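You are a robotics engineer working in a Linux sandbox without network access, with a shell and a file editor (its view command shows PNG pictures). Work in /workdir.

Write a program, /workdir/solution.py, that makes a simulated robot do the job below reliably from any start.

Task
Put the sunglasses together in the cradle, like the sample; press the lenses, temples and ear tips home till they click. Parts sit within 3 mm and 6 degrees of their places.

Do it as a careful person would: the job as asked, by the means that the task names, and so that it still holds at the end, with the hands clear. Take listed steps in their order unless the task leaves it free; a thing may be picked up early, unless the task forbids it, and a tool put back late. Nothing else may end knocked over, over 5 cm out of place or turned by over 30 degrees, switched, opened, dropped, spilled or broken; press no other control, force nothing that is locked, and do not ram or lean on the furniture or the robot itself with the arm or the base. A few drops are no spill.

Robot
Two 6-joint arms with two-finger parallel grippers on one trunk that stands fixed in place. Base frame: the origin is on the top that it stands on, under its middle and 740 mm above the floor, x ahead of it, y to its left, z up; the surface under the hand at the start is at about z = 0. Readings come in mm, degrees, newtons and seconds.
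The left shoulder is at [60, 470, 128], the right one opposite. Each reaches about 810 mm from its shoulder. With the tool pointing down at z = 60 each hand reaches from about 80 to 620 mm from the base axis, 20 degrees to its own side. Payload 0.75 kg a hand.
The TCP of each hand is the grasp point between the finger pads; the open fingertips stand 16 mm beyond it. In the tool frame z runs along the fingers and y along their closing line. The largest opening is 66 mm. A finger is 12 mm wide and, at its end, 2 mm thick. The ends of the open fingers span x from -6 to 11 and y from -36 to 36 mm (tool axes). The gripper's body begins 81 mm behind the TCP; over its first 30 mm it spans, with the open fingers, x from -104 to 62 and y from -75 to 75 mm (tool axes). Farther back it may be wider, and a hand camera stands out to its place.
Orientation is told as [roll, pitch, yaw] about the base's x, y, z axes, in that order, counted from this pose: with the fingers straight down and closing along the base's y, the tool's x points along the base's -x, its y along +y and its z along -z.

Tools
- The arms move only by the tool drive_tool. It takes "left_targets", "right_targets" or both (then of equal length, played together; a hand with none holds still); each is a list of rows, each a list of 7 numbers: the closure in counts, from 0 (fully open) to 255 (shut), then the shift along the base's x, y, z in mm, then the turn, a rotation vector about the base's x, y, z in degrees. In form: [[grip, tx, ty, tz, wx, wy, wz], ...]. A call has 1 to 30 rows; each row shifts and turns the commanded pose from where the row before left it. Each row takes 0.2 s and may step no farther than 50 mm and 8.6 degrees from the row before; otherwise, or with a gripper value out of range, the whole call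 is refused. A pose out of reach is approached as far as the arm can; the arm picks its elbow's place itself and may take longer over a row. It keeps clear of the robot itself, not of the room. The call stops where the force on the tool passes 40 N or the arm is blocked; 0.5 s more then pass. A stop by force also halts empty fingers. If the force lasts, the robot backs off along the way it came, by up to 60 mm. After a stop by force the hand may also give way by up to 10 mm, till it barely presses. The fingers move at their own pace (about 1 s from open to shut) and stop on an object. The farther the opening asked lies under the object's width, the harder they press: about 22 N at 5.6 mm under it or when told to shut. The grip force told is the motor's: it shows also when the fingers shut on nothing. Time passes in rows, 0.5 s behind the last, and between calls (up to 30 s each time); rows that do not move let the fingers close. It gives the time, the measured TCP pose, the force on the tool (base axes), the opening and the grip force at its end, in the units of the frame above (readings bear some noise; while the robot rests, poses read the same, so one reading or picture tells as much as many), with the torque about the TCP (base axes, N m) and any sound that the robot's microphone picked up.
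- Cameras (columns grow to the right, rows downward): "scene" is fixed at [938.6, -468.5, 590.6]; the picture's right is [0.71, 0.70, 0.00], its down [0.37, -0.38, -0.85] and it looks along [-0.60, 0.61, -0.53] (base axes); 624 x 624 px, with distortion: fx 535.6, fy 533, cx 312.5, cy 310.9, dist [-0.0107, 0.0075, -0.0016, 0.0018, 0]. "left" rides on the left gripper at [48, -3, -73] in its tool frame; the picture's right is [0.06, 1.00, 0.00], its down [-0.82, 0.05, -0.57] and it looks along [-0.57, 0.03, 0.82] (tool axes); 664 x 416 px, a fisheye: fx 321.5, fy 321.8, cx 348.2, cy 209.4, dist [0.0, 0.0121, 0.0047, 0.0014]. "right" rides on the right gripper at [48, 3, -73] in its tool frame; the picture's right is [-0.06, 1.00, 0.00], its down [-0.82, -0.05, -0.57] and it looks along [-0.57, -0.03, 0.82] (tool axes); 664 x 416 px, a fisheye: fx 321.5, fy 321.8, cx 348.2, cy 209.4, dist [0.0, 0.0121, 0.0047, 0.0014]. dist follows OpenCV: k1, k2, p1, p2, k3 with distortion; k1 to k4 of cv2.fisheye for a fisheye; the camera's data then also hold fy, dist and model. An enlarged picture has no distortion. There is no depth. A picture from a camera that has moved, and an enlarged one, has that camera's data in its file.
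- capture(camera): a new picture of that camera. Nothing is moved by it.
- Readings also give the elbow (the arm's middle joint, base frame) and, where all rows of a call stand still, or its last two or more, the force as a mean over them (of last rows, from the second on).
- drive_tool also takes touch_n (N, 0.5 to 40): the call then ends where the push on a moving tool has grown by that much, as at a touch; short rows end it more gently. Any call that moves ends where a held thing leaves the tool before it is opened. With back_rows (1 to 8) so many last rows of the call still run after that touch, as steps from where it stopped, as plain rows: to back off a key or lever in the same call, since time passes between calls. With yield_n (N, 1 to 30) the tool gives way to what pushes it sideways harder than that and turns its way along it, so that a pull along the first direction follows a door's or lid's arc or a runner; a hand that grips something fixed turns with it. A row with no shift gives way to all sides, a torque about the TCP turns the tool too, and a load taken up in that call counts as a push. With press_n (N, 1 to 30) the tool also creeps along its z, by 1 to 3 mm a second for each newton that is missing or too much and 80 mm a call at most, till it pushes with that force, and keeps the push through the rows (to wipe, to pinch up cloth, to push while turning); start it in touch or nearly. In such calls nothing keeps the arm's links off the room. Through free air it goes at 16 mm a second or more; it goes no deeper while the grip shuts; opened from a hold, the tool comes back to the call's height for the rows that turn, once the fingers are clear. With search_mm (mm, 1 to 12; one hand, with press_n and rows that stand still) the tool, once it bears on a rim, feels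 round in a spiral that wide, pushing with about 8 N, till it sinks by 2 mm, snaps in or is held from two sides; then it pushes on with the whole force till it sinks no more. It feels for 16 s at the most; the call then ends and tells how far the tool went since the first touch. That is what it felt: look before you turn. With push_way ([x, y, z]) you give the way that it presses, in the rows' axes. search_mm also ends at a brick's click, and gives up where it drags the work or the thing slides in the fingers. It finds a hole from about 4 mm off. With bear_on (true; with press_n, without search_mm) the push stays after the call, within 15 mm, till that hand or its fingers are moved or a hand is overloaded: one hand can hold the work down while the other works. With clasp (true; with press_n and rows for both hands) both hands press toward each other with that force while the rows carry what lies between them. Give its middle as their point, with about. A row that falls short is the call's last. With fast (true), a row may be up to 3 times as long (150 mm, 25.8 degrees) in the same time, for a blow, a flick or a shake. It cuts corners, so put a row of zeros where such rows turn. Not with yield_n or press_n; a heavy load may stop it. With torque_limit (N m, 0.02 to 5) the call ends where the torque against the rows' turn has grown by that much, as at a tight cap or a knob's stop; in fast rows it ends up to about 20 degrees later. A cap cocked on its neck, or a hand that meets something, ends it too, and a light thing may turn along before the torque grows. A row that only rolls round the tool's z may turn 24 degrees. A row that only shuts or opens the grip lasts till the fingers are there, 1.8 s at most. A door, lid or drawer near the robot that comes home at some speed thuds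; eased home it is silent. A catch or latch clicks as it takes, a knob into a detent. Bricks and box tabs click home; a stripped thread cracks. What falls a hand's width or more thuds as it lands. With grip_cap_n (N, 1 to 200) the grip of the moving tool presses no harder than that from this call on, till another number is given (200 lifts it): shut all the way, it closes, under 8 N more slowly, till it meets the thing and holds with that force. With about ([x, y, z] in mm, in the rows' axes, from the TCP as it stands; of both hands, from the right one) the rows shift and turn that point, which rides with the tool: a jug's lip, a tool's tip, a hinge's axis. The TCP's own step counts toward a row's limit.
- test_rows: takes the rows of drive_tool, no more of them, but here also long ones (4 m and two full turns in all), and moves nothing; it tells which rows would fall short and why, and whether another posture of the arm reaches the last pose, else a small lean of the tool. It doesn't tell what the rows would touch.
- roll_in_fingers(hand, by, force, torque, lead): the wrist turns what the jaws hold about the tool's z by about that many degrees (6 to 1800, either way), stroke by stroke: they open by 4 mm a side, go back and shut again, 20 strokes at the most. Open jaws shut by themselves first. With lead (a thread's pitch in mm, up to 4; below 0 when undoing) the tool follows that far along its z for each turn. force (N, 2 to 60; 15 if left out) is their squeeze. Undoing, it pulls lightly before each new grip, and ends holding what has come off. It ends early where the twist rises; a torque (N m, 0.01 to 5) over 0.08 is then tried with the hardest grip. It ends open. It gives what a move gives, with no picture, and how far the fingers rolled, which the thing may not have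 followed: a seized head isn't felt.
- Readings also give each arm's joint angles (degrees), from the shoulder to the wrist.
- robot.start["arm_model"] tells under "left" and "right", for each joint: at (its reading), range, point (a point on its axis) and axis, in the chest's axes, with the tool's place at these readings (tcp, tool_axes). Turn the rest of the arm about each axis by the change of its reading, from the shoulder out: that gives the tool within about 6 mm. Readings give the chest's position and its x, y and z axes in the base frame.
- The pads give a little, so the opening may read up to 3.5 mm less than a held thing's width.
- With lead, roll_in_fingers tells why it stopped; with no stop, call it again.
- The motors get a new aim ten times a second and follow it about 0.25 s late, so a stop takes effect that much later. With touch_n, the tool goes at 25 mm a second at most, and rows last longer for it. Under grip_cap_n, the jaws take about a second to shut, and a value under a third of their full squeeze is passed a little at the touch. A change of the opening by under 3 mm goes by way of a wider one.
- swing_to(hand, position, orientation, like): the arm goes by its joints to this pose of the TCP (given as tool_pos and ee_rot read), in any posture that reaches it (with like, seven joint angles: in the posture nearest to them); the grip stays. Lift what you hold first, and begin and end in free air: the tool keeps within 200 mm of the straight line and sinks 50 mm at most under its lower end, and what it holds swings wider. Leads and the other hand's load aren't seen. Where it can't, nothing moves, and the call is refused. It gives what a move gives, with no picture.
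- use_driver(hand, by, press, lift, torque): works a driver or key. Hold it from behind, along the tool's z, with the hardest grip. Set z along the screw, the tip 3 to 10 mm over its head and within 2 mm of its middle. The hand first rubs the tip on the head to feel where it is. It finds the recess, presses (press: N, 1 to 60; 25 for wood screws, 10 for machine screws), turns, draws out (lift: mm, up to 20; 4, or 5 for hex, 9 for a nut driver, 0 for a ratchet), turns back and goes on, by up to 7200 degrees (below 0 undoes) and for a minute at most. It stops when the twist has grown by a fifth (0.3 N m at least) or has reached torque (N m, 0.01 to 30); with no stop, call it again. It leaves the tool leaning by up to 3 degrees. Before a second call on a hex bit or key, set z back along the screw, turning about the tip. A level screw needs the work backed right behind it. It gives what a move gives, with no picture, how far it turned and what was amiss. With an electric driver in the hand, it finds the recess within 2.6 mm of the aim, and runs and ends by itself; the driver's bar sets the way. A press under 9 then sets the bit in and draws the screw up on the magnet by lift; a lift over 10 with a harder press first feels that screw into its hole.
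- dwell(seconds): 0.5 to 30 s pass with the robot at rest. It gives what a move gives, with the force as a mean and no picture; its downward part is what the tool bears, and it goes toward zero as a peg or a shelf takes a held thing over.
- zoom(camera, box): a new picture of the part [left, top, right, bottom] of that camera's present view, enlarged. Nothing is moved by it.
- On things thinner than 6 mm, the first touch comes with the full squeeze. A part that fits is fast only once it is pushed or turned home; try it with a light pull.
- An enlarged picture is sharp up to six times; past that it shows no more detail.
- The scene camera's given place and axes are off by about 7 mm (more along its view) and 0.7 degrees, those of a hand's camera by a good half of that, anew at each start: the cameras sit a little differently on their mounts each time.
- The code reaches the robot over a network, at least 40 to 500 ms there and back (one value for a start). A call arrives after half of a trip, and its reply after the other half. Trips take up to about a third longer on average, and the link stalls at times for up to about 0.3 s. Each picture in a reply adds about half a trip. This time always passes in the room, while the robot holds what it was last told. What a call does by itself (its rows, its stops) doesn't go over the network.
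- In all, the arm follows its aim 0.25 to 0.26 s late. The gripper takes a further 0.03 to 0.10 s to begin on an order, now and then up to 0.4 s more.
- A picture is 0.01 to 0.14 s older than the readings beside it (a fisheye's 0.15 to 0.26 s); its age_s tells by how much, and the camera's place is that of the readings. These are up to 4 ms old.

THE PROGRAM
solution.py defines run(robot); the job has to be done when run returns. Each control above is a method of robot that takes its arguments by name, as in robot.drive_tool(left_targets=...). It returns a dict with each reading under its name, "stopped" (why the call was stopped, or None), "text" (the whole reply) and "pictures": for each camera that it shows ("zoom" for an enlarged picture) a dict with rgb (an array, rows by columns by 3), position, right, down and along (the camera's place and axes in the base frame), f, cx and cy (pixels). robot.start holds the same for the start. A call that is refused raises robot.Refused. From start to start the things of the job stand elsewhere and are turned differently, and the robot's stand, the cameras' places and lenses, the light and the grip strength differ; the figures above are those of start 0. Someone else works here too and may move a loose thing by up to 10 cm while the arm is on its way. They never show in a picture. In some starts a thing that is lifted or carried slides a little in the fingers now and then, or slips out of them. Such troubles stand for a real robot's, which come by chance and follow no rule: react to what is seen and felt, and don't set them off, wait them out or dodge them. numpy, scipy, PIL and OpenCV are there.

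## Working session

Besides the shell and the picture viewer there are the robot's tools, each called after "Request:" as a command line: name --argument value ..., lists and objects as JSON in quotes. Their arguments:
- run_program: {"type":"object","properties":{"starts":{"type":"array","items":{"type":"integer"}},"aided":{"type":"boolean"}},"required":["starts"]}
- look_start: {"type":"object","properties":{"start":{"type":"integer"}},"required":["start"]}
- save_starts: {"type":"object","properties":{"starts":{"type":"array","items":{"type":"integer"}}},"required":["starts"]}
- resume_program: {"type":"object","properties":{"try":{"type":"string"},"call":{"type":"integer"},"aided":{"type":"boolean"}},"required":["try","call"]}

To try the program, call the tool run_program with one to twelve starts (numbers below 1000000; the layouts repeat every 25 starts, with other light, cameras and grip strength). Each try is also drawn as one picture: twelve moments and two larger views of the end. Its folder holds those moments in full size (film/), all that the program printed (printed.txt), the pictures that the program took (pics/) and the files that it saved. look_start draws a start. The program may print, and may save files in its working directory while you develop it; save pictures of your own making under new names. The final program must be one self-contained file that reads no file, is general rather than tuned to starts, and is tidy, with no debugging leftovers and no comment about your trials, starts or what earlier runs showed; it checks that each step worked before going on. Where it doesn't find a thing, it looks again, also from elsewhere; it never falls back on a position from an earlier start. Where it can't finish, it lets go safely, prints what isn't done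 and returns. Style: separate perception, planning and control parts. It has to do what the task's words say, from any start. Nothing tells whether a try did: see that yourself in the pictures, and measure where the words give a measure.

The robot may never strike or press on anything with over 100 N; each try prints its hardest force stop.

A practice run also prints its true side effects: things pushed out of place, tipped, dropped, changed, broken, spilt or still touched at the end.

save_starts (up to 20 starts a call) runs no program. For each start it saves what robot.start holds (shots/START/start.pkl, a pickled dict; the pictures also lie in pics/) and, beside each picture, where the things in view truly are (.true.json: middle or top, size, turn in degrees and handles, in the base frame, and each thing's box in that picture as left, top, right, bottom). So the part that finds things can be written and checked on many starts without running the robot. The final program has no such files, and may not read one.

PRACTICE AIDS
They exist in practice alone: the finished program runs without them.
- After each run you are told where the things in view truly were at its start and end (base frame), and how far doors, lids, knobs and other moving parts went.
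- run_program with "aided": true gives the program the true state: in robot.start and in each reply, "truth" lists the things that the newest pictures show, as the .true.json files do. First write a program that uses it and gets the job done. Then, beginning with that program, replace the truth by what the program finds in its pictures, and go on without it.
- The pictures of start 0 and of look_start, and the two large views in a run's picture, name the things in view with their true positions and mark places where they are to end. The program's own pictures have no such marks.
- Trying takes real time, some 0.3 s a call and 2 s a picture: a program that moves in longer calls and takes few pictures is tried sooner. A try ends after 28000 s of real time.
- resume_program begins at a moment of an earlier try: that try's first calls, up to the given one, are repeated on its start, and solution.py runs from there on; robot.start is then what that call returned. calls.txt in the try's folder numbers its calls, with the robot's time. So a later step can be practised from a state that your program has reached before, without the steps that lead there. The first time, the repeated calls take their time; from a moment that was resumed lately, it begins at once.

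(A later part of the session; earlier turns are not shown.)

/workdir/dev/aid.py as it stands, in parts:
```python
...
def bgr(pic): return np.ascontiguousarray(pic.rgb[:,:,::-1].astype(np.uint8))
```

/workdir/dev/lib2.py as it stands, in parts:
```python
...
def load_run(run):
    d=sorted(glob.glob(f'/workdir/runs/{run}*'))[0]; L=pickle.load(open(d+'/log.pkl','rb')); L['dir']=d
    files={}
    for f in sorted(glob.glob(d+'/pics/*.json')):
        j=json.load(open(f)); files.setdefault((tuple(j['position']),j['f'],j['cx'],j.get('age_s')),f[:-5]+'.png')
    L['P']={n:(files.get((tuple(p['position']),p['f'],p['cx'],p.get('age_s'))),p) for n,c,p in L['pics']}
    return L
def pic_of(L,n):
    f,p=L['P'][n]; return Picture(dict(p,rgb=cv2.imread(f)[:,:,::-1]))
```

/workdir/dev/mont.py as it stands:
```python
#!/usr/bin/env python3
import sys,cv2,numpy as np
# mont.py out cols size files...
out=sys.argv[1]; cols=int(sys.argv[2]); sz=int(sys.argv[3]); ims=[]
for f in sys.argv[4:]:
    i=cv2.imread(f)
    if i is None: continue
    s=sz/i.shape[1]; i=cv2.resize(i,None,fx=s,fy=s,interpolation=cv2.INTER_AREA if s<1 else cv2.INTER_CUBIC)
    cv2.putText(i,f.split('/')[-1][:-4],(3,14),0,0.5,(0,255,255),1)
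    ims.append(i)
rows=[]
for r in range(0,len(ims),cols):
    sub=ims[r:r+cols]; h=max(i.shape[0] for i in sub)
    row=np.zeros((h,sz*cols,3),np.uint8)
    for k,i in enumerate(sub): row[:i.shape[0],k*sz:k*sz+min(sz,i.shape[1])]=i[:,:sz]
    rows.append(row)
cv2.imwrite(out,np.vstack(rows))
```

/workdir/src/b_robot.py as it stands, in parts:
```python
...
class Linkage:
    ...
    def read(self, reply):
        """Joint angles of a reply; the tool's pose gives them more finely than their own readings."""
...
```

```bash
cd /workdir && cat > dev/after.sh <<'EOF'
#!/bin/bash
# log after the Nth DROPPED: after.sh run N lines
grep -v -E "settle|CHECKPOINT|test drop" /workdir/runs/$1/log.txt | awk -v N=$2 '/DROPPED/{c++} c>=N' | sed -E 's/ +/ /g; s/ tr [0-9.]+//' | cut -c1-110 | head -$3
EOF
chmod +x dev/after.sh; dev/after.sh 031_start134 1 75; echo; dev/after.sh 031_start128 2 16
```

```text
DROPPED right temple [ 154. -297. 92.] 0.0
 [216] r confirm right temple True score 0.94 1.00 0.93 0.90 0.84 0.82 20 [ 116. -320. 18.] -163 91
 [221] r confirm right temple True score 0.96 0.87 0.76 0.67 0.44 0.40 12 [ 116. -321. 15.] 106 92
 [226] r confirm right temple True score 0.95 1.00 1.00 1.00 0.95 0.84 14 [ 116. -319. 9.] 101 88
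 [231] r confirm right temple True score 0.96 0.93 0.90 0.84 0.76 0.68 12 [ 139. -229. 9.] -96 90
TRANSFER left temple right 5.5 0 1.63 frame move
 [235] r sees left temple 0.83 n143 [-0.37 -0.1 -0.09] [ 0.1 -0.1 -0.3]
 [239] r sees left temple 0.90 n215 [-0.67 -0.78 -0.33] [-0.4 -0. -0.2]
 crept [-0.5 -1. -0.8]
 width 5.4
 [245] r sees left temple 0.74 n230 [1.79 0.08 0.01] [ 0. -0.4 -0.6]
 [251] r load left temple True 0.53 | 0.87 1.00 | 0.84 0.97 5 [-0.11 -0.05 0.95] [-0.2 1.1 0.2] 5.4 sd 0.6
 [253] r sees frame 0.96 n196 [ 0.32 -0.25 0.72] [ 0.2 0.1 -0. ]
 [256] r sees frame 0.93 n147 [-0.02 0.05 0.41] [-0. -0.1 -0. ]
 lower (0, 0) [ 0.34 -0.52 3.4 ]
 press 2 [0.52 0.01 0.31]
 [261] EXTRA ['heard: snap'] None
 press 4 [ 0.32 0.02 -0.8 ]
 [265] r sees left temple 1.00 n150 [-0.23 -0.18 0.12] [-0.4 -0.1 0.7]
 [269] r sees right temple 0.87! n6 [ 1.85 3.56 -1.14] [ 6.9 -0.5 7.5] 
TRANSFER right temple right 11.9 -65 15.66 None move
 [271] r sees right temple 0.28! n12 [-0.64 2.58 3.26] [7.6 0.7 0.3]
 [271] r sees right temple 0.61 n26 [0.26 2.68 3.23] [7.6 0.3 1. ]
 [271] r sees right temple 0.88! n8 [ 1.24 4.29 -6.77] [ 6.7 -0.9 8.6] 
 [275] r sees right temple 0.88! n1 [-2.52 2.63 -2.41] [ 7.9 2.4 -3. ] 
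 [279] r sees right temple 0.49! n65 [-1.91 1.33 -5.21] [ 6.2 -6. -10.5]
 [279] r sees right temple 0.72! n0 [-1.65 2.28 -3.55] [ 8. 2.6 -3.4] 
 [279] r sees right temple 0.06! n15 [-1.9 -0.49 -4.4 ] [ 1.5 -9.4 -0.1]
right temple: the right hand does not get to its place
 [289] r sees right temple 0.28! n12 [-0.16 4.09 -7.65] [ 7.8 -1.7 -0.5]
 [289] r sees right temple 0.35! n17 [-0.16 4.08 -7.56] [ 7.8 -2.2 -0.4]
 [289] r sees right temple 0.94! n3 [ 1.53 4.34 -7.78] [ 7.4 -0.8 4.6] 
TRANSFER right temple right 11.9 90 16.31 None move
 [291] r sees right temple 0.93! n9 [ 1.29 4.4 -7.91] [ 7.5 -0.6 3.3] 
 [295] r sees right temple 0.96! n9 [ 5.03 4.51 -9.61] [ 5.7 15.9 2. ] 
 [299] r sees right temple 0.35! n14 [-0.23 3.69 -1.59] [ 7.5 0.7 -0.2]
 [299] r sees right temple 0.84! n5 [-1.57 2.01 6.59] [7.2 4.8 6.2] 
 [299] r sees right temple 0.32! n13 [-0.04 3.74 -0.63] [7.7 0.4 3.2]
 [302] EXTRA ['stopped in row 1 (right hand): the force on the tool passed its limit at 43 N (the readings are
right temple: the right arm stopped: stopped in row 1 (right hand): the force on the tool passed its limit at 
 [311] r sees right temple 0.93! n1 [ 0.45 4.94 -14.6 ] [7.4 1.4 2.2] 
TRANSFER right temple right 11.9 -85 16.38 None move
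 [313] r sees right temple 0.54 n145 [-0.89 3.39 -5.47] [ 8. -11.9 0.3]
 [313] r sees right temple 0.93! n0 [ 0.68 4.97 -14.54] [7.3 0.2 3.3] 
 [313] r sees right temple 0.93! n0 [ 0.96 5. -14.56] [7.3 0.3 3.5] 
 [317] r sees right temple 0.39! n60 [0.13 1.46 0.09] [ 7.6 -0.4 0.5]
 [317] r sees right temple 0.40! n64 [0.12 1.47 0.1 ] [ 7.6 -0.4 0.5]
 [317] r sees right temple 0.42! n67 [0.12 1.46 0.09] [ 7.6 -0.4 0.5]
right temple: the right temple is not seen where it was
 [327] r confirm right temple True score 0.96 1.00 0.81 0.81 0.70 0.64 16 [ 119. -304. 21.] -64 89
 [332] r confirm right temple True score 0.95 1.00 0.98 0.78 0.76 0.75 14 [ 144. -215. 8.] 177 89
 [335] r sees right temple 0.48! n186 [-12.36 -1.12 1.13] [0.1 0.4 4.2]
 [335] r sees right temple 0.35! n106 [-12.53 -0.75 0.88] [0.3 3.1 1.5]
 [335] r sees right temple 1.00 n22 [-1.56 0.28 -1.96] [ 0.5 -0.6 -1. ]
TRANSFER right temple right 12.8 70 14.64 None move
 [337] r sees right temple 0.56 n166 [-11.18 -1.54 3.3 ] [-0.3 1.7 4.5]
 [337] r sees right temple 0.55 n93 [0.71 0.3 0.23] [-0.2 -0.2 4.8]
 [337] r sees right temple 0.48! n176 [-1.94 -0.22 0.68] [-0.3 0.8 4. ]
 [342] r sees right temple 0.52 n186 [0.05 0.28 0.72] [-0.1 0.9 -0.6]
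 [342] r sees right temple 0.53 n185 [0.01 0.23 0.78] [-0.1 1.2 -1.6]
 [342] r sees right temple 0.51 n185 [0.27 0.21 0.8 ] [-0. 0.8 -2.6]
 [346] r sees right temple 0.52 n217 [-0.29 0.11 0.17] [ 0. 0.7 -1.1]
 [346] r sees right temple 0.52 n212 [-0.08 0.11 0.16] [ 0.1 0.8 -1.3]
 [346] r sees right temple 0.52 n216 [-0.92 0.08 0.26] [ 0.1 1.4 -1.7]
 crept [-0.5 0.2 -0.5]
 width 8.1
right temple: the fingers missed it
TRANSFER right temple right 12.8 -65 15.22 None move
 [358] r sees right temple 0.16! n174 [ 0.45 -0.85 -0.03] [-0. -0.2 -0.5]
 [358] r sees right temple 0.16! n168 [0.31 0.08 0.17] [ 2.6 -0.5 2.5]
 [358] r sees right temple 0.55 n168 [-0.09 -3.74 0.25] [-3.5 1.3 -3.2]
right temple: the right temple is not seen where it was
 [368] r confirm right temple True score 0.97 0.76 0.72 0.57 0.52 0.39 12 [ 117. -302. 10.] -49 92
 [373] r confirm right temple False score 0.96 0.63 0.51 0.49 0.43 0.41 16 [ 115. -297. 9.] 72 90
 [375] r confirm right temple False score 0.58 0.00 0.00 2 [ 154. -182. 9.] -102 90

DROPPED right ear tip [225. -29. 183.] 0.0
 [306] r confirm right ear tip False score 1.00 0.40 0.36 0.35 0.34 0.34 29 [583. 427. 10.] 96 90
 [308] r confirm right ear tip False score 1.00 0.25 1 [506. 348. 10.] -144 90
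 [313] r confirm right ear tip False score 0.98 0.37 0.34 0.34 0.33 0.31 22 [589. 391. 10.] -138 90
 [315] r confirm right ear tip True score 0.91 0.75 0.60 0.29 0.24 0.22 10 [15. 18. 11.] 127 94
 [322] l confirm right ear tip False score 0.87 0.00 0.00 2 [ 50. 140. 10.] 96 90
 [324] l confirm right ear tip False score 0.83 0.56 0.38 0.37 0.32 0.22 6 [ 164. -452. 10.] 114 90
 [327] l sees right ear tip 0.01! n156 [ 0.9 0.26 -0.75] [-0. -0.1 -0.2]
 [327] l sees right ear tip 0.01! n157 [ 1.21 0.62 -1.19] [ 0. -0. 4.6]
 [327] l sees right ear tip 0.10! n158 [-7.99 14.77 6.48] [-11. -3.8 -6.8]
 [332] l confirm right ear tip False score 0.87 0.42 0.39 0.29 0.28 0.27 12 [ 97. -355. 10.] -48 90
 [334] l confirm right ear tip False score 0.86 0.32 0.30 0.26 0.17 4 [ 164. -484. 10.] 42 90
 [339] l confirm right ear tip False score 1.00 0.44 0.42 0.42 0.42 0.40 27 [ 491. -573. 10.] 0 90
 [341] l confirm right ear tip False score 0.88 0.24 0.23 0.20 0.19 0.11 5 [-72. -21. 10.] 60 90
 [346] l confirm right ear tip False score 0.90 0.30 0.29 0.26 0.26 0.25 10 [ 13. -95. 10.] -132 90
 [348] l confirm right ear tip False score 0.82 0.27 0.23 0.21 0.13 0.12 5 [-296. -550. 10.] -96 90
```

```bash
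cd /workdir && python3 dev/mont.py /tmp/m.jpg 4 400 runs/031_start134/ov_0{216,221,226,231,332,346}.jpg $(ls runs/031_start128/film/* | tail -1); python3 - <<'EOF'
exec(open('/workdir/dev/lib2.py').read())
L=load_run('031_start128'); a=cv2.imread('/tmp/m.jpg'); b=bgr(pic_of(L,305)); c=bgr(pic_of(load_run('031_start134'),230))
cv2.imwrite('/tmp/m.jpg',np.vstack([a,cv2.resize(np.hstack([b,c]),(1600,500))]))
EOF
```

```text
Traceback (most recent call last):
  File "<stdin>", line 2, in <module>
  File "<string>", line 29, in pic_of
KeyError: 305
```

View /tmp/m.jpg

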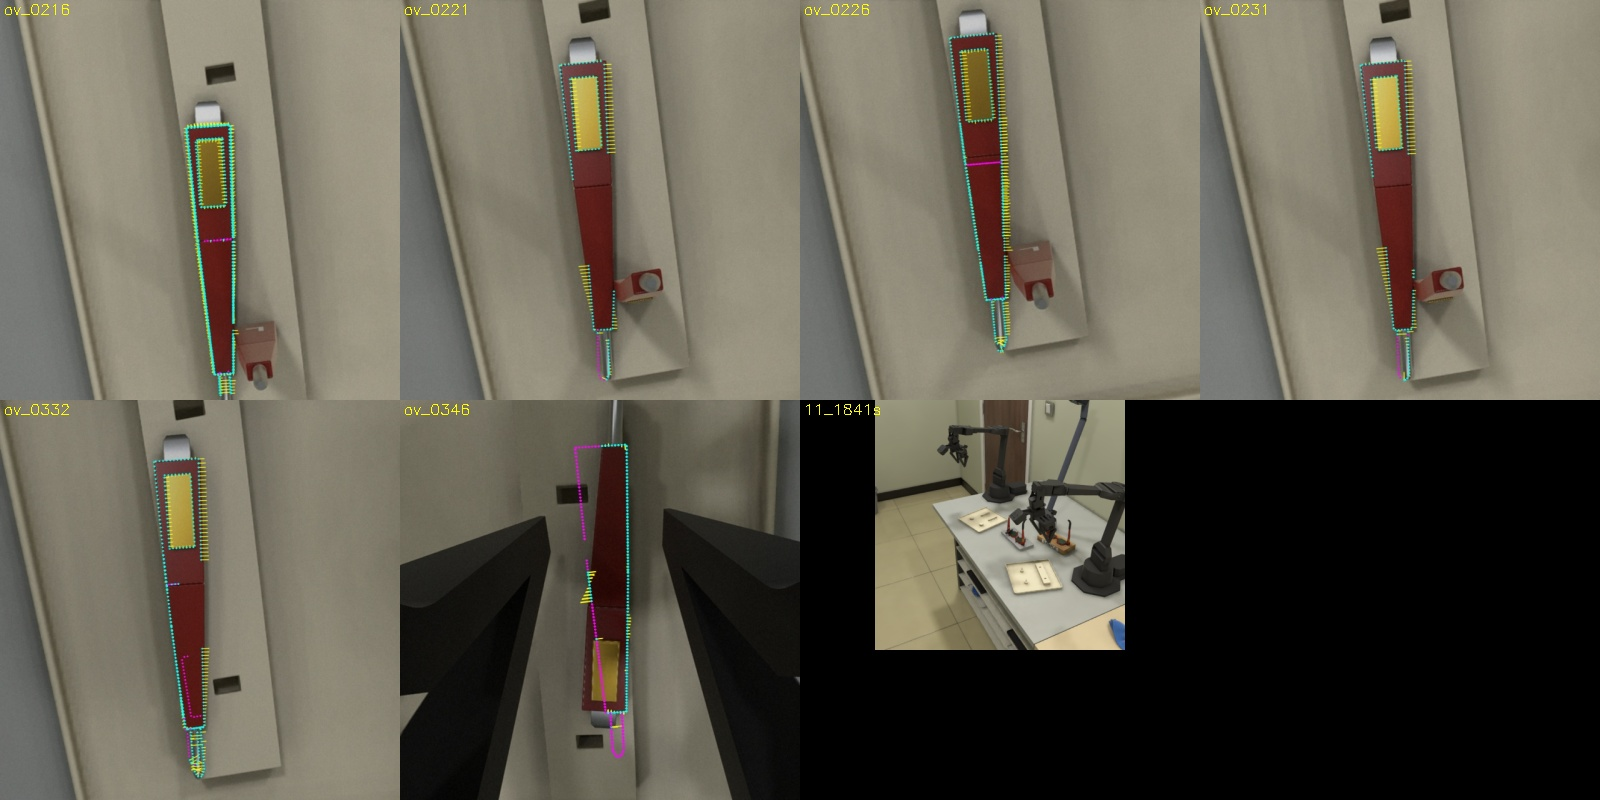

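```bash
cd /workdir && dev/after.sh 031_start134 1 400 | tail -n +76 | grep -v -E "confirm.*False|crept" | tail -62; echo; dev/after.sh 031_start137 1 400 | grep -E "DROP|TRANS|confirm|^[lr]|width"; dev/after.sh 031_start129 1 400 | grep -E "DROP|TRANS|confirm|^[lr]|width"
```

```text
 [575] r sees right temple 0.96 n165 [-0.84 0.05 0.9 ] [ 0.2 2.8 -0.3]
 [579] r sees right temple 0.97 n211 [ 0.18 0.03 -0.05] [ 0.2 0.4 -0.1]
 width 11.7
 [585] r sees right temple 0.99 n181 [ 0.35 0.22 -0.17] [0.3 0.1 0.3]
 [590] r load right temple True | 0.66 0.26 | 0.22 0.12 68 [-0.73 0.03 0.82] [ 1.6 -0.8 -1.7] 11.7 sd 0.6
 [592] r sees temple tray 0.00! n64 [0. 0. 0.] [0. 0. 0.]
 [595] r sees temple tray 0.00! n49 [-0. -0. 0.] [-0. 0. 0.]
 lower (0, 0) [ 0.04 -0.02 7.43]
 lower (0, 0) [-0.56 -0.89 7.03]
 lower (0, 0) [-1.02 -2.49 6.91]
 lower (0, 0) [-1.29 -3.61 4.92]
 [606] r load right temple True | 0.97 0.38 | 0.97 0.38 4 [0.48 0.08 0.39] [-1.8 -4.2 1.7] 11.7 sd 1.3
 [608] r sees temple tray 0.00! n64 [0. 0. 0.] [0. 0. 0.]
 [611] r sees temple tray 0.00! n51 [0. 0. 0.] [0. 0. 0.]
 lower (0, 0) [ 0.06 -0.59 5.18]
 lower (0, 0) [ 0.02 -0.8 5.1 ]
 lower (0, 0) [ 0.03 -0.8 5.13]
 lower (0, 0) [-0.45 -2.32 4.26]
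 [622] r load right temple True | 0.93 0.41 | 0.96 0.76 4 [ 1.91 0.15 -2.51] [-0.3 -6.6 -0.3] 11.7 sd 0.9
right temple: it has slid in the fingers
TRANSFER right temple right 12.7 -57 12.31 None move
 [629] r load right temple True | 0.97 0.00 | 0.98 0.00 4 [ 0.2 0.01 -0.21] [ 0.1 0. -0. ] 11.7 sd 0.8
 lower (0, 0) [-0.41 -0.79 -0.55]
 [636] r sees right temple 1.00 n209 [-0.03 0.13 -0.13] [ 0.2 -1.2 1.6]
TRANSFER right temple right 12.8 -45 10.7 temple tray move
 [639] r sees right temple 0.99 n165 [ 1.1 0.09 -0.56] [ 0.2 -0.4 0.3]
 [643] r sees right temple 0.97 n217 [-0.29 -0.07 0.2 ] [0.1 0.2 0.6]
 width 11.7
 [649] r sees right temple 1.05 n203 [-0.61 -0.51 -0.1 ] [0. 1.6 0.9]
 [654] r load right temple True | 0.02 0.77 | 0.33 0.04 68 [-2.51 -0.08 3.68] [-0.9 -2.7 1.5] 11.4 sd 0.8
right temple: it has slid in the fingers
TRANSFER right temple right 12.4 -49 8.45 temple tray move
 [661] r load right temple True | 0.75 0.13 | 0.23 0.11 64 [-0.27 0.05 -0.32] [-1. 1. 0.5] 11.4 sd 0.5
 [663] r sees temple tray 0.00! n63 [0. 0. 0.] [0. 0. 0.]
 [666] r sees temple tray 0.00! n49 [0. 0. 0.] [-0. -0. 0.]
 lower (0, 0) [0.57 0.87 7.54]
 lower (0, 0) [0.23 0.2 7.57]
 lower (0, 0) [-0.12 -0.93 7.17]
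 lower (0, 0) [-0.61 -2.5 6.65]
 lower (0, 0) [-0.42 -2.32 5.15]
 [682] r load right temple True | 0.89 0.47 | 0.88 0.35 4 [ 0.26 0.06 -0.2 ] [ 1.4 -2.4 -0.8] 11.7 sd 0.8
 [684] r sees temple tray 0.00! n64 [0. 0. 0.] [0. 0. 0.]
 [687] r sees temple tray 0.00! n61 [0. 0. 0.] [0. 0. 0.]
 lower (0, 0) [0.37 0.68 5.32]
 lower (0, 0) [0.27 0. 5.27]
 lower (0, 0) [-0.41 -2.16 4.88]
 lower (0, 0) [-0.76 -3.42 4.44]
 [698] r load right temple True | 0.93 0.44 | 0.92 0.44 4 [-0.4 0.13 -1.56] [ 0. -4.2 0.3] 11.7 sd 1.9
 [700] r sees temple tray 0.00! n63 [0. 0. 0.] [0. 0. 0.]
 [703] r sees temple tray 0.00! n60 [ 0. -0. -0.] [0. 0. 0.]
 lower (0, 1.3) [0.38 0.3 4.87]
 lower (0, 1.3) [ 0.17 -0.46 4.81]
 lower (0, 1.3) [ 0.08 -0.66 4.81]
 lower (0, 1.3) [-0.19 -1.52 4.5 ]
 [716] r load right temple True | 0.96 0.32 | 0.96 0.32 4 [ 0.45 0.01 -0.41] [-0. -1.7 0. ] 11.7 sd 1.4
right temple: it has slid in the fingers
TRANSFER right temple right 12.7 -56 12.33 None move
 [723] r load right temple True | 0.98 0.00 | 0.97 0.00 4 [ 0.28 0. -0.3 ] [-0. -0.4 -0.1] 11.7 sd 1.2
 lower (0, 0) [ 0.95 1.23 -0.85]
 [731] r sees right temple 1.00 n212 [ 1.18 -1.15 2.06] [ 0. -0.1 0.3]
Not mounted: left ear tip, right temple, right ear tip
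END mounted 4 clicks 3 pops 0 calls 732 real 1055 cpu 118

DROPPED left temple [411. 16. 97.] 0.0
 [233] l confirm cradle True score 0.68 0.86 0.76 0.76 0.73 0.68 25 [343. 9. 14.] -167 0
 [241] l confirm left temple True score 0.89 0.95 0.92 0.80 0.79 0.79 8 [376. -1. 1.] -148 87
 [248] r confirm left temple True score 0.94 0.99 0.93 0.87 0.86 0.85 12 [388. 12. 14.] -71 97
TRANSFER left temple right 11.9 65 5.96 frame move
 width 11.2
TRANSFER right temple left 5.5 5 1.73 frame move
 width 5.5
TRANSFER left ear tip left 10 18 2.03 left temple move
 width 9.1
DROPPED left ear tip [333. 190. 82.] 0.0
TRANSFER right ear tip left 10 18 1.86 right temple move
 width 9.1
TRANSFER left ear tip left 10 27 2.3 left temple move
 width 9.1
DROPPED right temple [362. 54. 116.] 0.0
 [205] l confirm cradle True score 0.72 0.82 0.81 0.80 0.80 0.77 15 [305. 19. 14.] 24 0
 [213] l confirm right temple True score 0.91 0.98 0.95 0.93 0.91 0.90 12 [409. 291. 11.] -85 89
 [218] l confirm right temple True score 0.96 1.00 1.00 0.92 0.89 0.59 12 [409. 291. 11.] 118 96
TRANSFER right temple left 11.9 55 5.53 frame move
 width 11.2
TRANSFER left temple left 5.5 0 1.63 frame move
 width 5.5
TRANSFER left ear tip left 10 9 1.78 left temple move
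 width 9.2
DROPPED left ear tip [475. 247. 85.] 0.0
TRANSFER right ear tip left 10 9 1.79 right temple move
 width 8.8
TRANSFER left ear tip left 10 9 1.81 left temple move
 width 8.8
```

```bash
cd /workdir && wc -l src/*.py && cat src/e_belief.py src/f_world.py src/g_eyes.py
```

```text
   115 src/a_geometry.py
   106 src/a_shape.py
    90 src/b_robot.py
   227 src/c_things.py
   261 src/d_edges.py
    47 src/d_search.py
    65 src/e_belief.py
   124 src/f_world.py
   187 src/g_eyes.py
   267 src/h_plan.py
   170 src/k_arm.py
   473 src/m_job.py
  2132 total
# ======================================================================================
# Perception: a Kalman filter over the things' poses and the errors of the robot's readings.
# ======================================================================================

class Estimate:
    """A pose, and how each of the unknowns moves it along its own axes."""

    def __init__(self, frame, slopes):
        self.pose, self.slopes = frame, slopes

    def __matmul__(self, other):
        if isinstance(other, Estimate):
            return Estimate(self.pose @ other.pose, adjoint(inverse(other.pose)) @ self.slopes + other.slopes)
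        return Estimate(self.pose @ other, adjoint(inverse(other)) @ self.slopes)

    def inverse(self):
        return Estimate(inverse(self.pose), -adjoint(self.pose) @ self.slopes)


class Belief:
    """Named poses with one covariance for them all."""

    def __init__(self):
        self.poses, self.slots, self.covariance = {}, {}, np.zeros((0, 0))

    def __getitem__(self, name):
        return Estimate(self.poses[name], np.eye(6, len(self.covariance), self.slots[name].start))

    def assume(self, name, frame, deviations):
        """Set a pose afresh, forgetting what was known of it."""
        if name not in self.slots:
            self.slots[name] = slice(len(self.covariance), len(self.covariance) + 6)
            self.covariance = np.pad(self.covariance, (0, 6))
        self.poses[name] = frame
        self.covariance[self.slots[name]] = self.covariance[:, self.slots[name]] = 0
        self.loosen(name, deviations)

    def derive(self, name, estimate):
        """Set a pose to one that follows from the others."""
        self.poses[name] = estimate.pose
        self.covariance[self.slots[name]] = estimate.slopes @ self.covariance
        self.covariance[:, self.slots[name]] = self.covariance @ estimate.slopes.T

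    def loosen(self, name, deviations, about=np.eye(4)):
        """Add doubt to a pose, along the axes of a frame given in it."""
        root = adjoint(about) * deviations
        self.covariance[self.slots[name], self.slots[name]] += root @ root.T

    def doubt(self, estimate):
        return estimate.slopes @ self.covariance @ estimate.slopes.T

    def learn(self, estimate, twist, information):
        """Take in a fit that began at this estimate and moved it by a twist."""
        cross, doubt = self.covariance @ estimate.slopes.T, self.doubt(estimate)
        change = cross @ np.linalg.solve(doubt, twist)
        self.covariance -= cross @ information @ np.linalg.solve(np.eye(6) + doubt @ information, cross.T)
        self.covariance = (self.covariance + self.covariance.T) / 2
        self.poses = {name: nudged(frame, change[self.slots[name]]) for name, frame in self.poses.items()}

    def copy(self):
        other = Belief()
        other.poses, other.slots, other.covariance = dict(self.poses), dict(self.slots), self.covariance.copy()
        return other


class World:
    """Where the hands, the cameras and the things truly are. Each thing is placed in its parent:
    another thing, a hand, or the table (None)."""

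    JOINT_DOUBTS = [spread((6, 4, 1), (0.3, 0.3, 1)), spread(0.1, (0.1, 0.3, 0)), spread(0.1, (0.1, 0.6, 0.1)),
                    spread(0.1, (3, 0.1, 0.1)), spread(0.1, (0, 2, 0.1)), spread(0.1, (2.5, 0, 0.1))]

    def __init__(self, start):
        self.linkages = {side: Linkage(start, side) for side in SIDES}
        self.belief, self.parents, self.joints, self.openings, self.forces = Belief(), {}, {}, {}, {}
        self.clicks = self.pops = 0
        self.note(start)
        for side in SIDES:
            for joint, deviations in enumerate(self.JOINT_DOUBTS):
                self.belief.assume((side, joint), pose(), deviations)
            mount = inverse(self.linkages[side].tool(self.joints[side])) @ Picture(start["pictures"][side]).told_pose
            self.belief.assume((side, "camera"), mount, spread(4.5, 0.4))
        self.belief.assume(("scene", "camera"), Picture(start["pictures"]["scene"]).told_pose, spread((7, 7, 20), 0.7))

    def note(self, reply):
        for sounds in re.findall(r"^heard:.*", reply.get("text", ""), re.MULTILINE):
            self.clicks += sounds.count("snap") + sounds.count("click")
            self.pops += sounds.count("pop")
        for side in SIDES:
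            self.joints[side] = self.linkages[side].read(reply)
            self.forces[side] = reply[side + "_ft_force"]
            self.openings[side] = round(reply[side + "_gripper_width"], 1)

    @property
    def latched(self):
        """How many parts have clicked home and not popped out again."""
        return self.clicks - self.pops

    def tool(self, side, q=None):
        """The true pose of a tool at these joint readings."""
        linkage = self.linkages[side]
        frame = pose(None, linkage.shoulder)
        for joint, step in enumerate(linkage.steps(self.joints[side] if q is None else q)):
            frame = frame @ self.belief.poses[side, joint] @ step
        return frame

    def solve(self, side, tool, near=None):
        """The joint readings at which a tool truly has this pose; None if it is too far."""
        linkage = self.linkages[side]
        offsets = np.array([turn_vector(self.belief.poses[side, joint]) @ axis for joint, axis in enumerate(linkage.AXES)])
        q = linkage.solve(tool, near)
        for _ in range(3):
            if q is None:
                return None
            q = linkage.solve(tool @ inverse(self.tool(side, q - offsets)) @ linkage.tool(q), q)
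        return None if q is None else q - offsets

    def estimate(self, name):
        """The pose of a thing or a hand in the base frame."""
        if name in self.parents:
            return self.estimate(self.parents[name]) @ self.belief[name]
        result = Estimate(pose(), np.zeros((6, len(self.belief.covariance))))
        if name is not None:
            result = result @ pose(None, self.linkages[name].shoulder)
            for joint, step in enumerate(self.linkages[name].steps(self.joints[name])):
                result = result @ self.belief[name, joint] @ step
        return result

    def pose(self, name):
        if name in self.parents:
            return self.pose(self.parents[name]) @ self.belief.poses[name]
        return pose() if name is None else self.tool(name)

    def middle(self, name):
        return carry(self.pose(name), SHAPES[name].centres.mean(0))

    def locate(self, place):
        return self.pose(place.parent) @ place.pose

    def camera(self, name):
        return self.estimate(name if name in SIDES else None) @ self.belief[name, "camera"]

    def put(self, name, parent, frame, deviations):
        self.parents[name] = parent
        self.belief.assume(name, frame, deviations)

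    def lay(self, name, frame):
        """Put a thing somewhere on the table. A part may lie on something; a tray comes with its parts."""
        for member, part in PARTS.items():
            if member not in self.parents and part.store and part.store.parent == name:
                self.put(member, name, part.store.pose, spread((0.5, 0.5, 0.1), (0.3, 0.3, 1)))
        self.put(name, None, frame, spread(0, 0))
        doubt = spread((60, 60, 6), (7, 7, 20)) if name in PARTS else spread((60, 60, 0.1), (0.05, 0.05, 20))
        self.belief.loosen(name, doubt, pose(frame[:3, :3].T, SHAPES[name].centres.mean(0)))

    def family(self, name):
        """A thing and all that is on it."""
        return [name] + [member for child, parent in self.parents.items() if parent == name for member in self.family(child)]

    def root(self, name):
        """The thing at the bottom of what a thing is on."""
        return self.root(self.parents[name]) if self.parents[name] in self.parents else name

    def snapshot(self):
        return self.belief.copy(), dict(self.parents)

    def restore(self, snapshot):
        self.belief, self.parents = snapshot[0].copy(), dict(snapshot[1])

    def attach(self, name, parent):
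        """From now on a thing moves with this parent."""
        self.belief.derive(name, self.estimate(parent).inverse() @ self.estimate(name))
        self.parents[name] = parent

    def load(self, side):
        return next((name for name, parent in self.parents.items() if parent == side), None)

    def bodies(self):
        """All that may stand in a camera's view, as shapes with their poses."""
        result = {name: (SHAPES[name], self.pose(name)) for name in self.parents}
        result |= {(name, "gap"): (gap, self.pose("frame")) for name, gap in LENS_GAPS.items() if self.parents.get(name) == "frame"}
        for side in SIDES:
            tool, frames = self.tool(side), self.linkages[side].frames(self.joints[side])
            result[side] = fingers(self.openings[side]), tool
            result[side, "hand"] = HAND_BODY, tool
            result[side, "forearm"] = FOREARM_BODY, frames[3]
        return result


class Eyes:
    """Takes pictures of things and corrects the world by them."""

    def __init__(self, robot, world):
        self.robot, self.world = robot, world
        self.views = {name: Picture(data) for name, data in robot.start["pictures"].items()}

    def enlarge(self, camera, points, margin):
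        """A picture that reaches a margin beyond those points that are in view."""
        view, local = self.views[camera], carry(inverse(self.world.camera(camera).pose), points)
        local = local[(local[:, 2] > 0.62 * np.linalg.norm(local, axis=1)) & view.holds(view.project(local))]
        local = local if len(local) else np.array([30 * Z])
        flat = local[:, :2] / local[:, 2:]
        middle = (flat.min(0) + flat.max(0)) / 2
        half = max(np.ptp(flat, axis=0).max() / 2 + margin / local[:, 2].mean(), view.size[0] / view.focal[0] / 12)
        corners = np.sort(view.project(np.c_[oblong(*middle, half, half), np.ones(4)]), axis=0)
        frame = corners[1:3].clip(0, view.size).ravel().tolist()
        # A picture is older than its readings, so the arm has to rest first.
        self.world.note(self.robot.dwell(seconds=0.5))
        return Picture(self.robot.zoom(camera=camera, box=frame)["pictures"]["zoom"])

    def corners(self, names):
        return np.vstack([carry(self.world.pose(name), SHAPES[name].coloured) for name in names])

    def unsureness(self, camera, name):
        """The standard deviation, in mm, of a thing's place before a camera."""
        doubt = self.world.belief.doubt(self.world.camera(camera).inverse() @ self.world.estimate(name))
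        return np.sqrt(np.linalg.eigvalsh(doubt[:3, :3])[-1])

    def look(self, camera, name, points=None, margin=10.0):
        """Take a picture of a thing, or of some points on it, and fit it."""
        points = self.corners([name]) if points is None else points
        return self.fit(camera, self.enlarge(camera, points, margin + 2.5 * self.unsureness(camera, name)), name)

    def look_at_fingers(self, side):
        """Learn from a hand's fingers how its camera is mounted. Tells whether they were seen clearly."""
        tips, before = FINGERTIP + np.outer((-0.5, 0.5), Y) * self.world.openings[side], self.world.snapshot()
        picture = self.enlarge(side, carry(self.world.tool(side), tips), 24)
        picture.rgb = np.maximum(picture.rgb, 0.4 * np.percentile(picture.rgb, 75))  # blots out the fingers' inner edges
        clear = self.fit(side, picture, side).support > 0.85
        if not clear:
            self.world.restore(before)
        return clear

    def fit(self, camera, picture, name):
        """Fit a thing to a picture and, if it is found, learn from that."""
        world, placed = self.world, self._placed(camera, name)
        shape, where = placed[0]
        middle = shape.centres.mean(0)
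        ray = middle - inverse(where)[:3, 3]
        world.belief.assume("misfit", pose(), spread(0, 0))
        across = 0.08 + norm(ray) * (0.0008 if camera in SIDES else 0.00015)
        world.belief.loosen("misfit", spread((across, across, 0.004 * norm(ray)), (0.3, 0.3, 0.1)), pose(facing(ray), middle))
        estimate = world.camera(camera).inverse() @ world.estimate(name) @ world.belief["misfit"]
        fit, before = Fit(picture, placed, world.belief.doubt(estimate)), world.snapshot()
        if fit.in_view:
            world.belief.learn(estimate, fit.twist, fit.information)
            fit.polish(self._placed(camera, name)[1:])
            world.restore(before)
        if fit.found:
            world.belief.learn(estimate, fit.twist, fit.information)
        return fit

    def track(self, camera, name, points=None, margin=10.0):
        """Look at a thing that may have shifted a little, by itself or with what it is on.
        False if it should be in view and is not."""
        world, before = self.world, self.world.snapshot()
        fit, base = self.look(camera, name, points, margin), world.parents[name]
        if fit.support > 0.7 or not fit.in_view:
            return True
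        results = [(max(fit.support + 0.15, 0.68), fit.found, world.snapshot())]
        plays = [(name, PARTS[name].play)] if name in PARTS else []
        root = world.root(name)
        for loose in (plays, plays + [(root, spread(4, 6) if root in PARTS else spread((4, 4, 0), (0, 0, 2)))]):
            world.restore(before)
            for thing, doubt in loose:
                world.belief.loosen(thing, doubt)
            results.append((self.fit(camera, fit.picture, name).support - 0.02 * len(loose), True, world.snapshot()))
        _, found, best = max(results, key=lambda result: result[0])
        world.restore(best)
        # A tall part seen end on shows little of itself; the part that it stands on vouches for it.
        if not found and base in PARTS and PARTS[name].tall:
            return self.fit(camera, fit.picture, base).found and self.fit(camera, fit.picture, name).support > 0.35
        return found

    def look_at_load(self, side, landmarks):
        """Look at how a part lies in a hand and tell whether it is seen. The hand's camera sees a tall part's distance
        badly, so the scene camera looks at that too, and at some things near it."""
        world, name = self.world, self.world.load(side)
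        views = {side: self.enlarge(side, self.corners([name]), 14)}
        if PARTS[name].tall:
            views["scene"] = self.enlarge("scene", self.corners([name, *landmarks]), 20)
            for landmark in landmarks:
                self.fit("scene", views["scene"], landmark)
        before, held, down = world.snapshot(), shifted(world.belief.poses[name], -FINGERTIP), -world.tool(side)[2, :3] * (1, 0, 1)

        def trial(give, swing=0, sink=0):
            """Fit the part as if it had swung and sunk between the fingers, give or take some mm."""
            world.restore(before)
            world.belief.poses[name] = pose(turn(Y * swing * DEG), FINGERTIP + sink * down) @ held
            pinch = inverse(world.belief.poses[name]) @ pose(None, FINGERTIP)
            if sink and SHAPES[name].distances(pinch[None, :3, 3]) > 5:
                return -1, [], before
            world.belief.loosen(name, give * spread((1, 0.3, 1), (1, 2.5, 1)), pinch)
            world.belief.loosen(name, give / 3 * PARTS[name].play * (0, 0, 0, 0, 0, 1))
            fits = [self.fit(camera, picture, name) for camera, picture in views.items()]
            return sum(fit.evidence for fit in fits) * (0.8 if swing or sink else 1), [fit for fit in fits if fit.found], world.snapshot()

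        best = unmoved = trial(3)
        if not any(fit.support > 0.75 and fit.picture is views[side] for fit in unmoved[1]):
            slides = itertools.product(range(-84, 85, 14), range(0, 41, 8))
            best = max([unmoved] + [trial(3, *slide) for slide in slides], key=lambda result: result[0])
        if best is unmoved and best[1]:
            closer = trial(min(max(fit.travel() for fit in best[1]), 3))
            best = closer if closer[0] > 0.8 * best[0] else best
        seen = any(fit.support > 0.62 for fit in best[1])
        world.restore(best[2] if seen else before)
        return seen

    def _placed(self, camera, name):
        eye, bodies = inverse(self.world.camera(camera).pose), self.world.bodies()
        bodies.pop((camera, "hand"), None)
        return [(shape, eye @ frame) for shape, frame in [bodies.pop(name), *bodies.values()]]

    def search(self, camera, names, least_score):
        """Look for things anywhere in a camera's view. Tells which were found."""
        world, missing, view = self.world, list(names), None
        world.note(self.robot.dwell(seconds=0.5))
        picture = Picture(self.robot.capture(camera=camera)["pictures"][camera])
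        for name in names:
            view = view or self._table_view(camera, picture, missing)
            guesses = [guess for guess in self._guesses(view, name) if self._possible(camera, name, guess[1])]
            for _ in range(2):
                if name in missing and guesses and guesses[0][0] > least_score:
                    near = [norm(difference(frame, guesses[0][1])[:2]) < 110 for _, frame in guesses]
                    if self._confirm(camera, name, list(itertools.compress(guesses, near))):
                        missing, view = [other for other in missing if other != name], None
                    guesses = list(itertools.compress(guesses, np.logical_not(near)))
        return [name for name in names if name not in missing]

    def _table_view(self, camera, picture, missing):
        """The view from above, without the camera's own fingers and the things that are known."""
        world, eye = self.world, self.world.camera(camera).pose
        sought = [member for name in missing for member in world.family(name)]
        known = [(SHAPES[name], inverse(eye) @ world.pose(name)) for name in world.parents if name not in sought]
        own = [(fingers(world.openings[camera]), inverse(eye) @ world.tool(camera))] if camera in SIDES else []
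        return TableView(picture, eye, picture.cover(own, 6), picture.cover(known, 2))

    def _guesses(self, view, name):
        """Scores and poses of a thing, with all that is on it, the best first."""
        world, before, guesses = self.world, self.world.snapshot(), []
        for rest in resting_poses(name):
            rest = shifted(rest, 5 * Z * (name in PARTS))
            world.lay(name, rest)
            marks = [(kind, carry(world.pose(member), points)) for member in world.family(name)
                     for kind, points in MARKS.get(member, ()) if kind != CLEAR or member not in world.parents.values()]
            guesses += [(score, place @ rest) for score, place in view.candidates(marks)]
        world.restore(before)
        return sorted(guesses, key=lambda guess: -guess[0])

    def _possible(self, camera, name, frame):
        """Whether a pose can be looked at closely, and is not that of the sample, whose parts look like the others."""
        world, middle = self.world, carry(frame, SHAPES[name].centres.mean(0))
        on_sample = name != "sample" and "sample" in world.parents and norm(middle[:2] - world.pose("sample")[:2, 3]) < 55
        return not on_sample and unit(carry(inverse(world.camera(camera).pose), middle))[2] > 0.62

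    def _confirm(self, camera, name, guesses):
        """Try scored poses of a thing on a closer picture, and keep the one that fits best."""
        world, before, results = self.world, self.world.snapshot(), []
        world.lay(name, guesses[0][1])
        members = [member for member in world.family(name) if member in MARKS]
        picture = self.enlarge(camera, self.corners(members), 15)
        for score, frame in guesses:
            if score > 0.7 * guesses[0][0]:
                world.restore(before)
                world.lay(name, frame)
                estimate = world.camera(camera).inverse() @ world.estimate(name) @ pose(frame[:3, :3].T)
                world.belief.learn(estimate, np.zeros(6), np.diag(spread((7, 7, 20), (20, 20, 6)) ** -2))
                fits = [self.fit(camera, picture, member) for member in members]
                support = np.average([fit.support for fit in fits], weights=[len(fit.outline.points) + 1 for fit in fits])
                results.append((support, score + fits[0].hints, world.snapshot()))
        support, _, best = max(results, key=lambda result: result[0] + result[1] / 2)
        sure = support > 0.65 or name == "sample"
        world.restore(best if sure else before)
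        return sure
```

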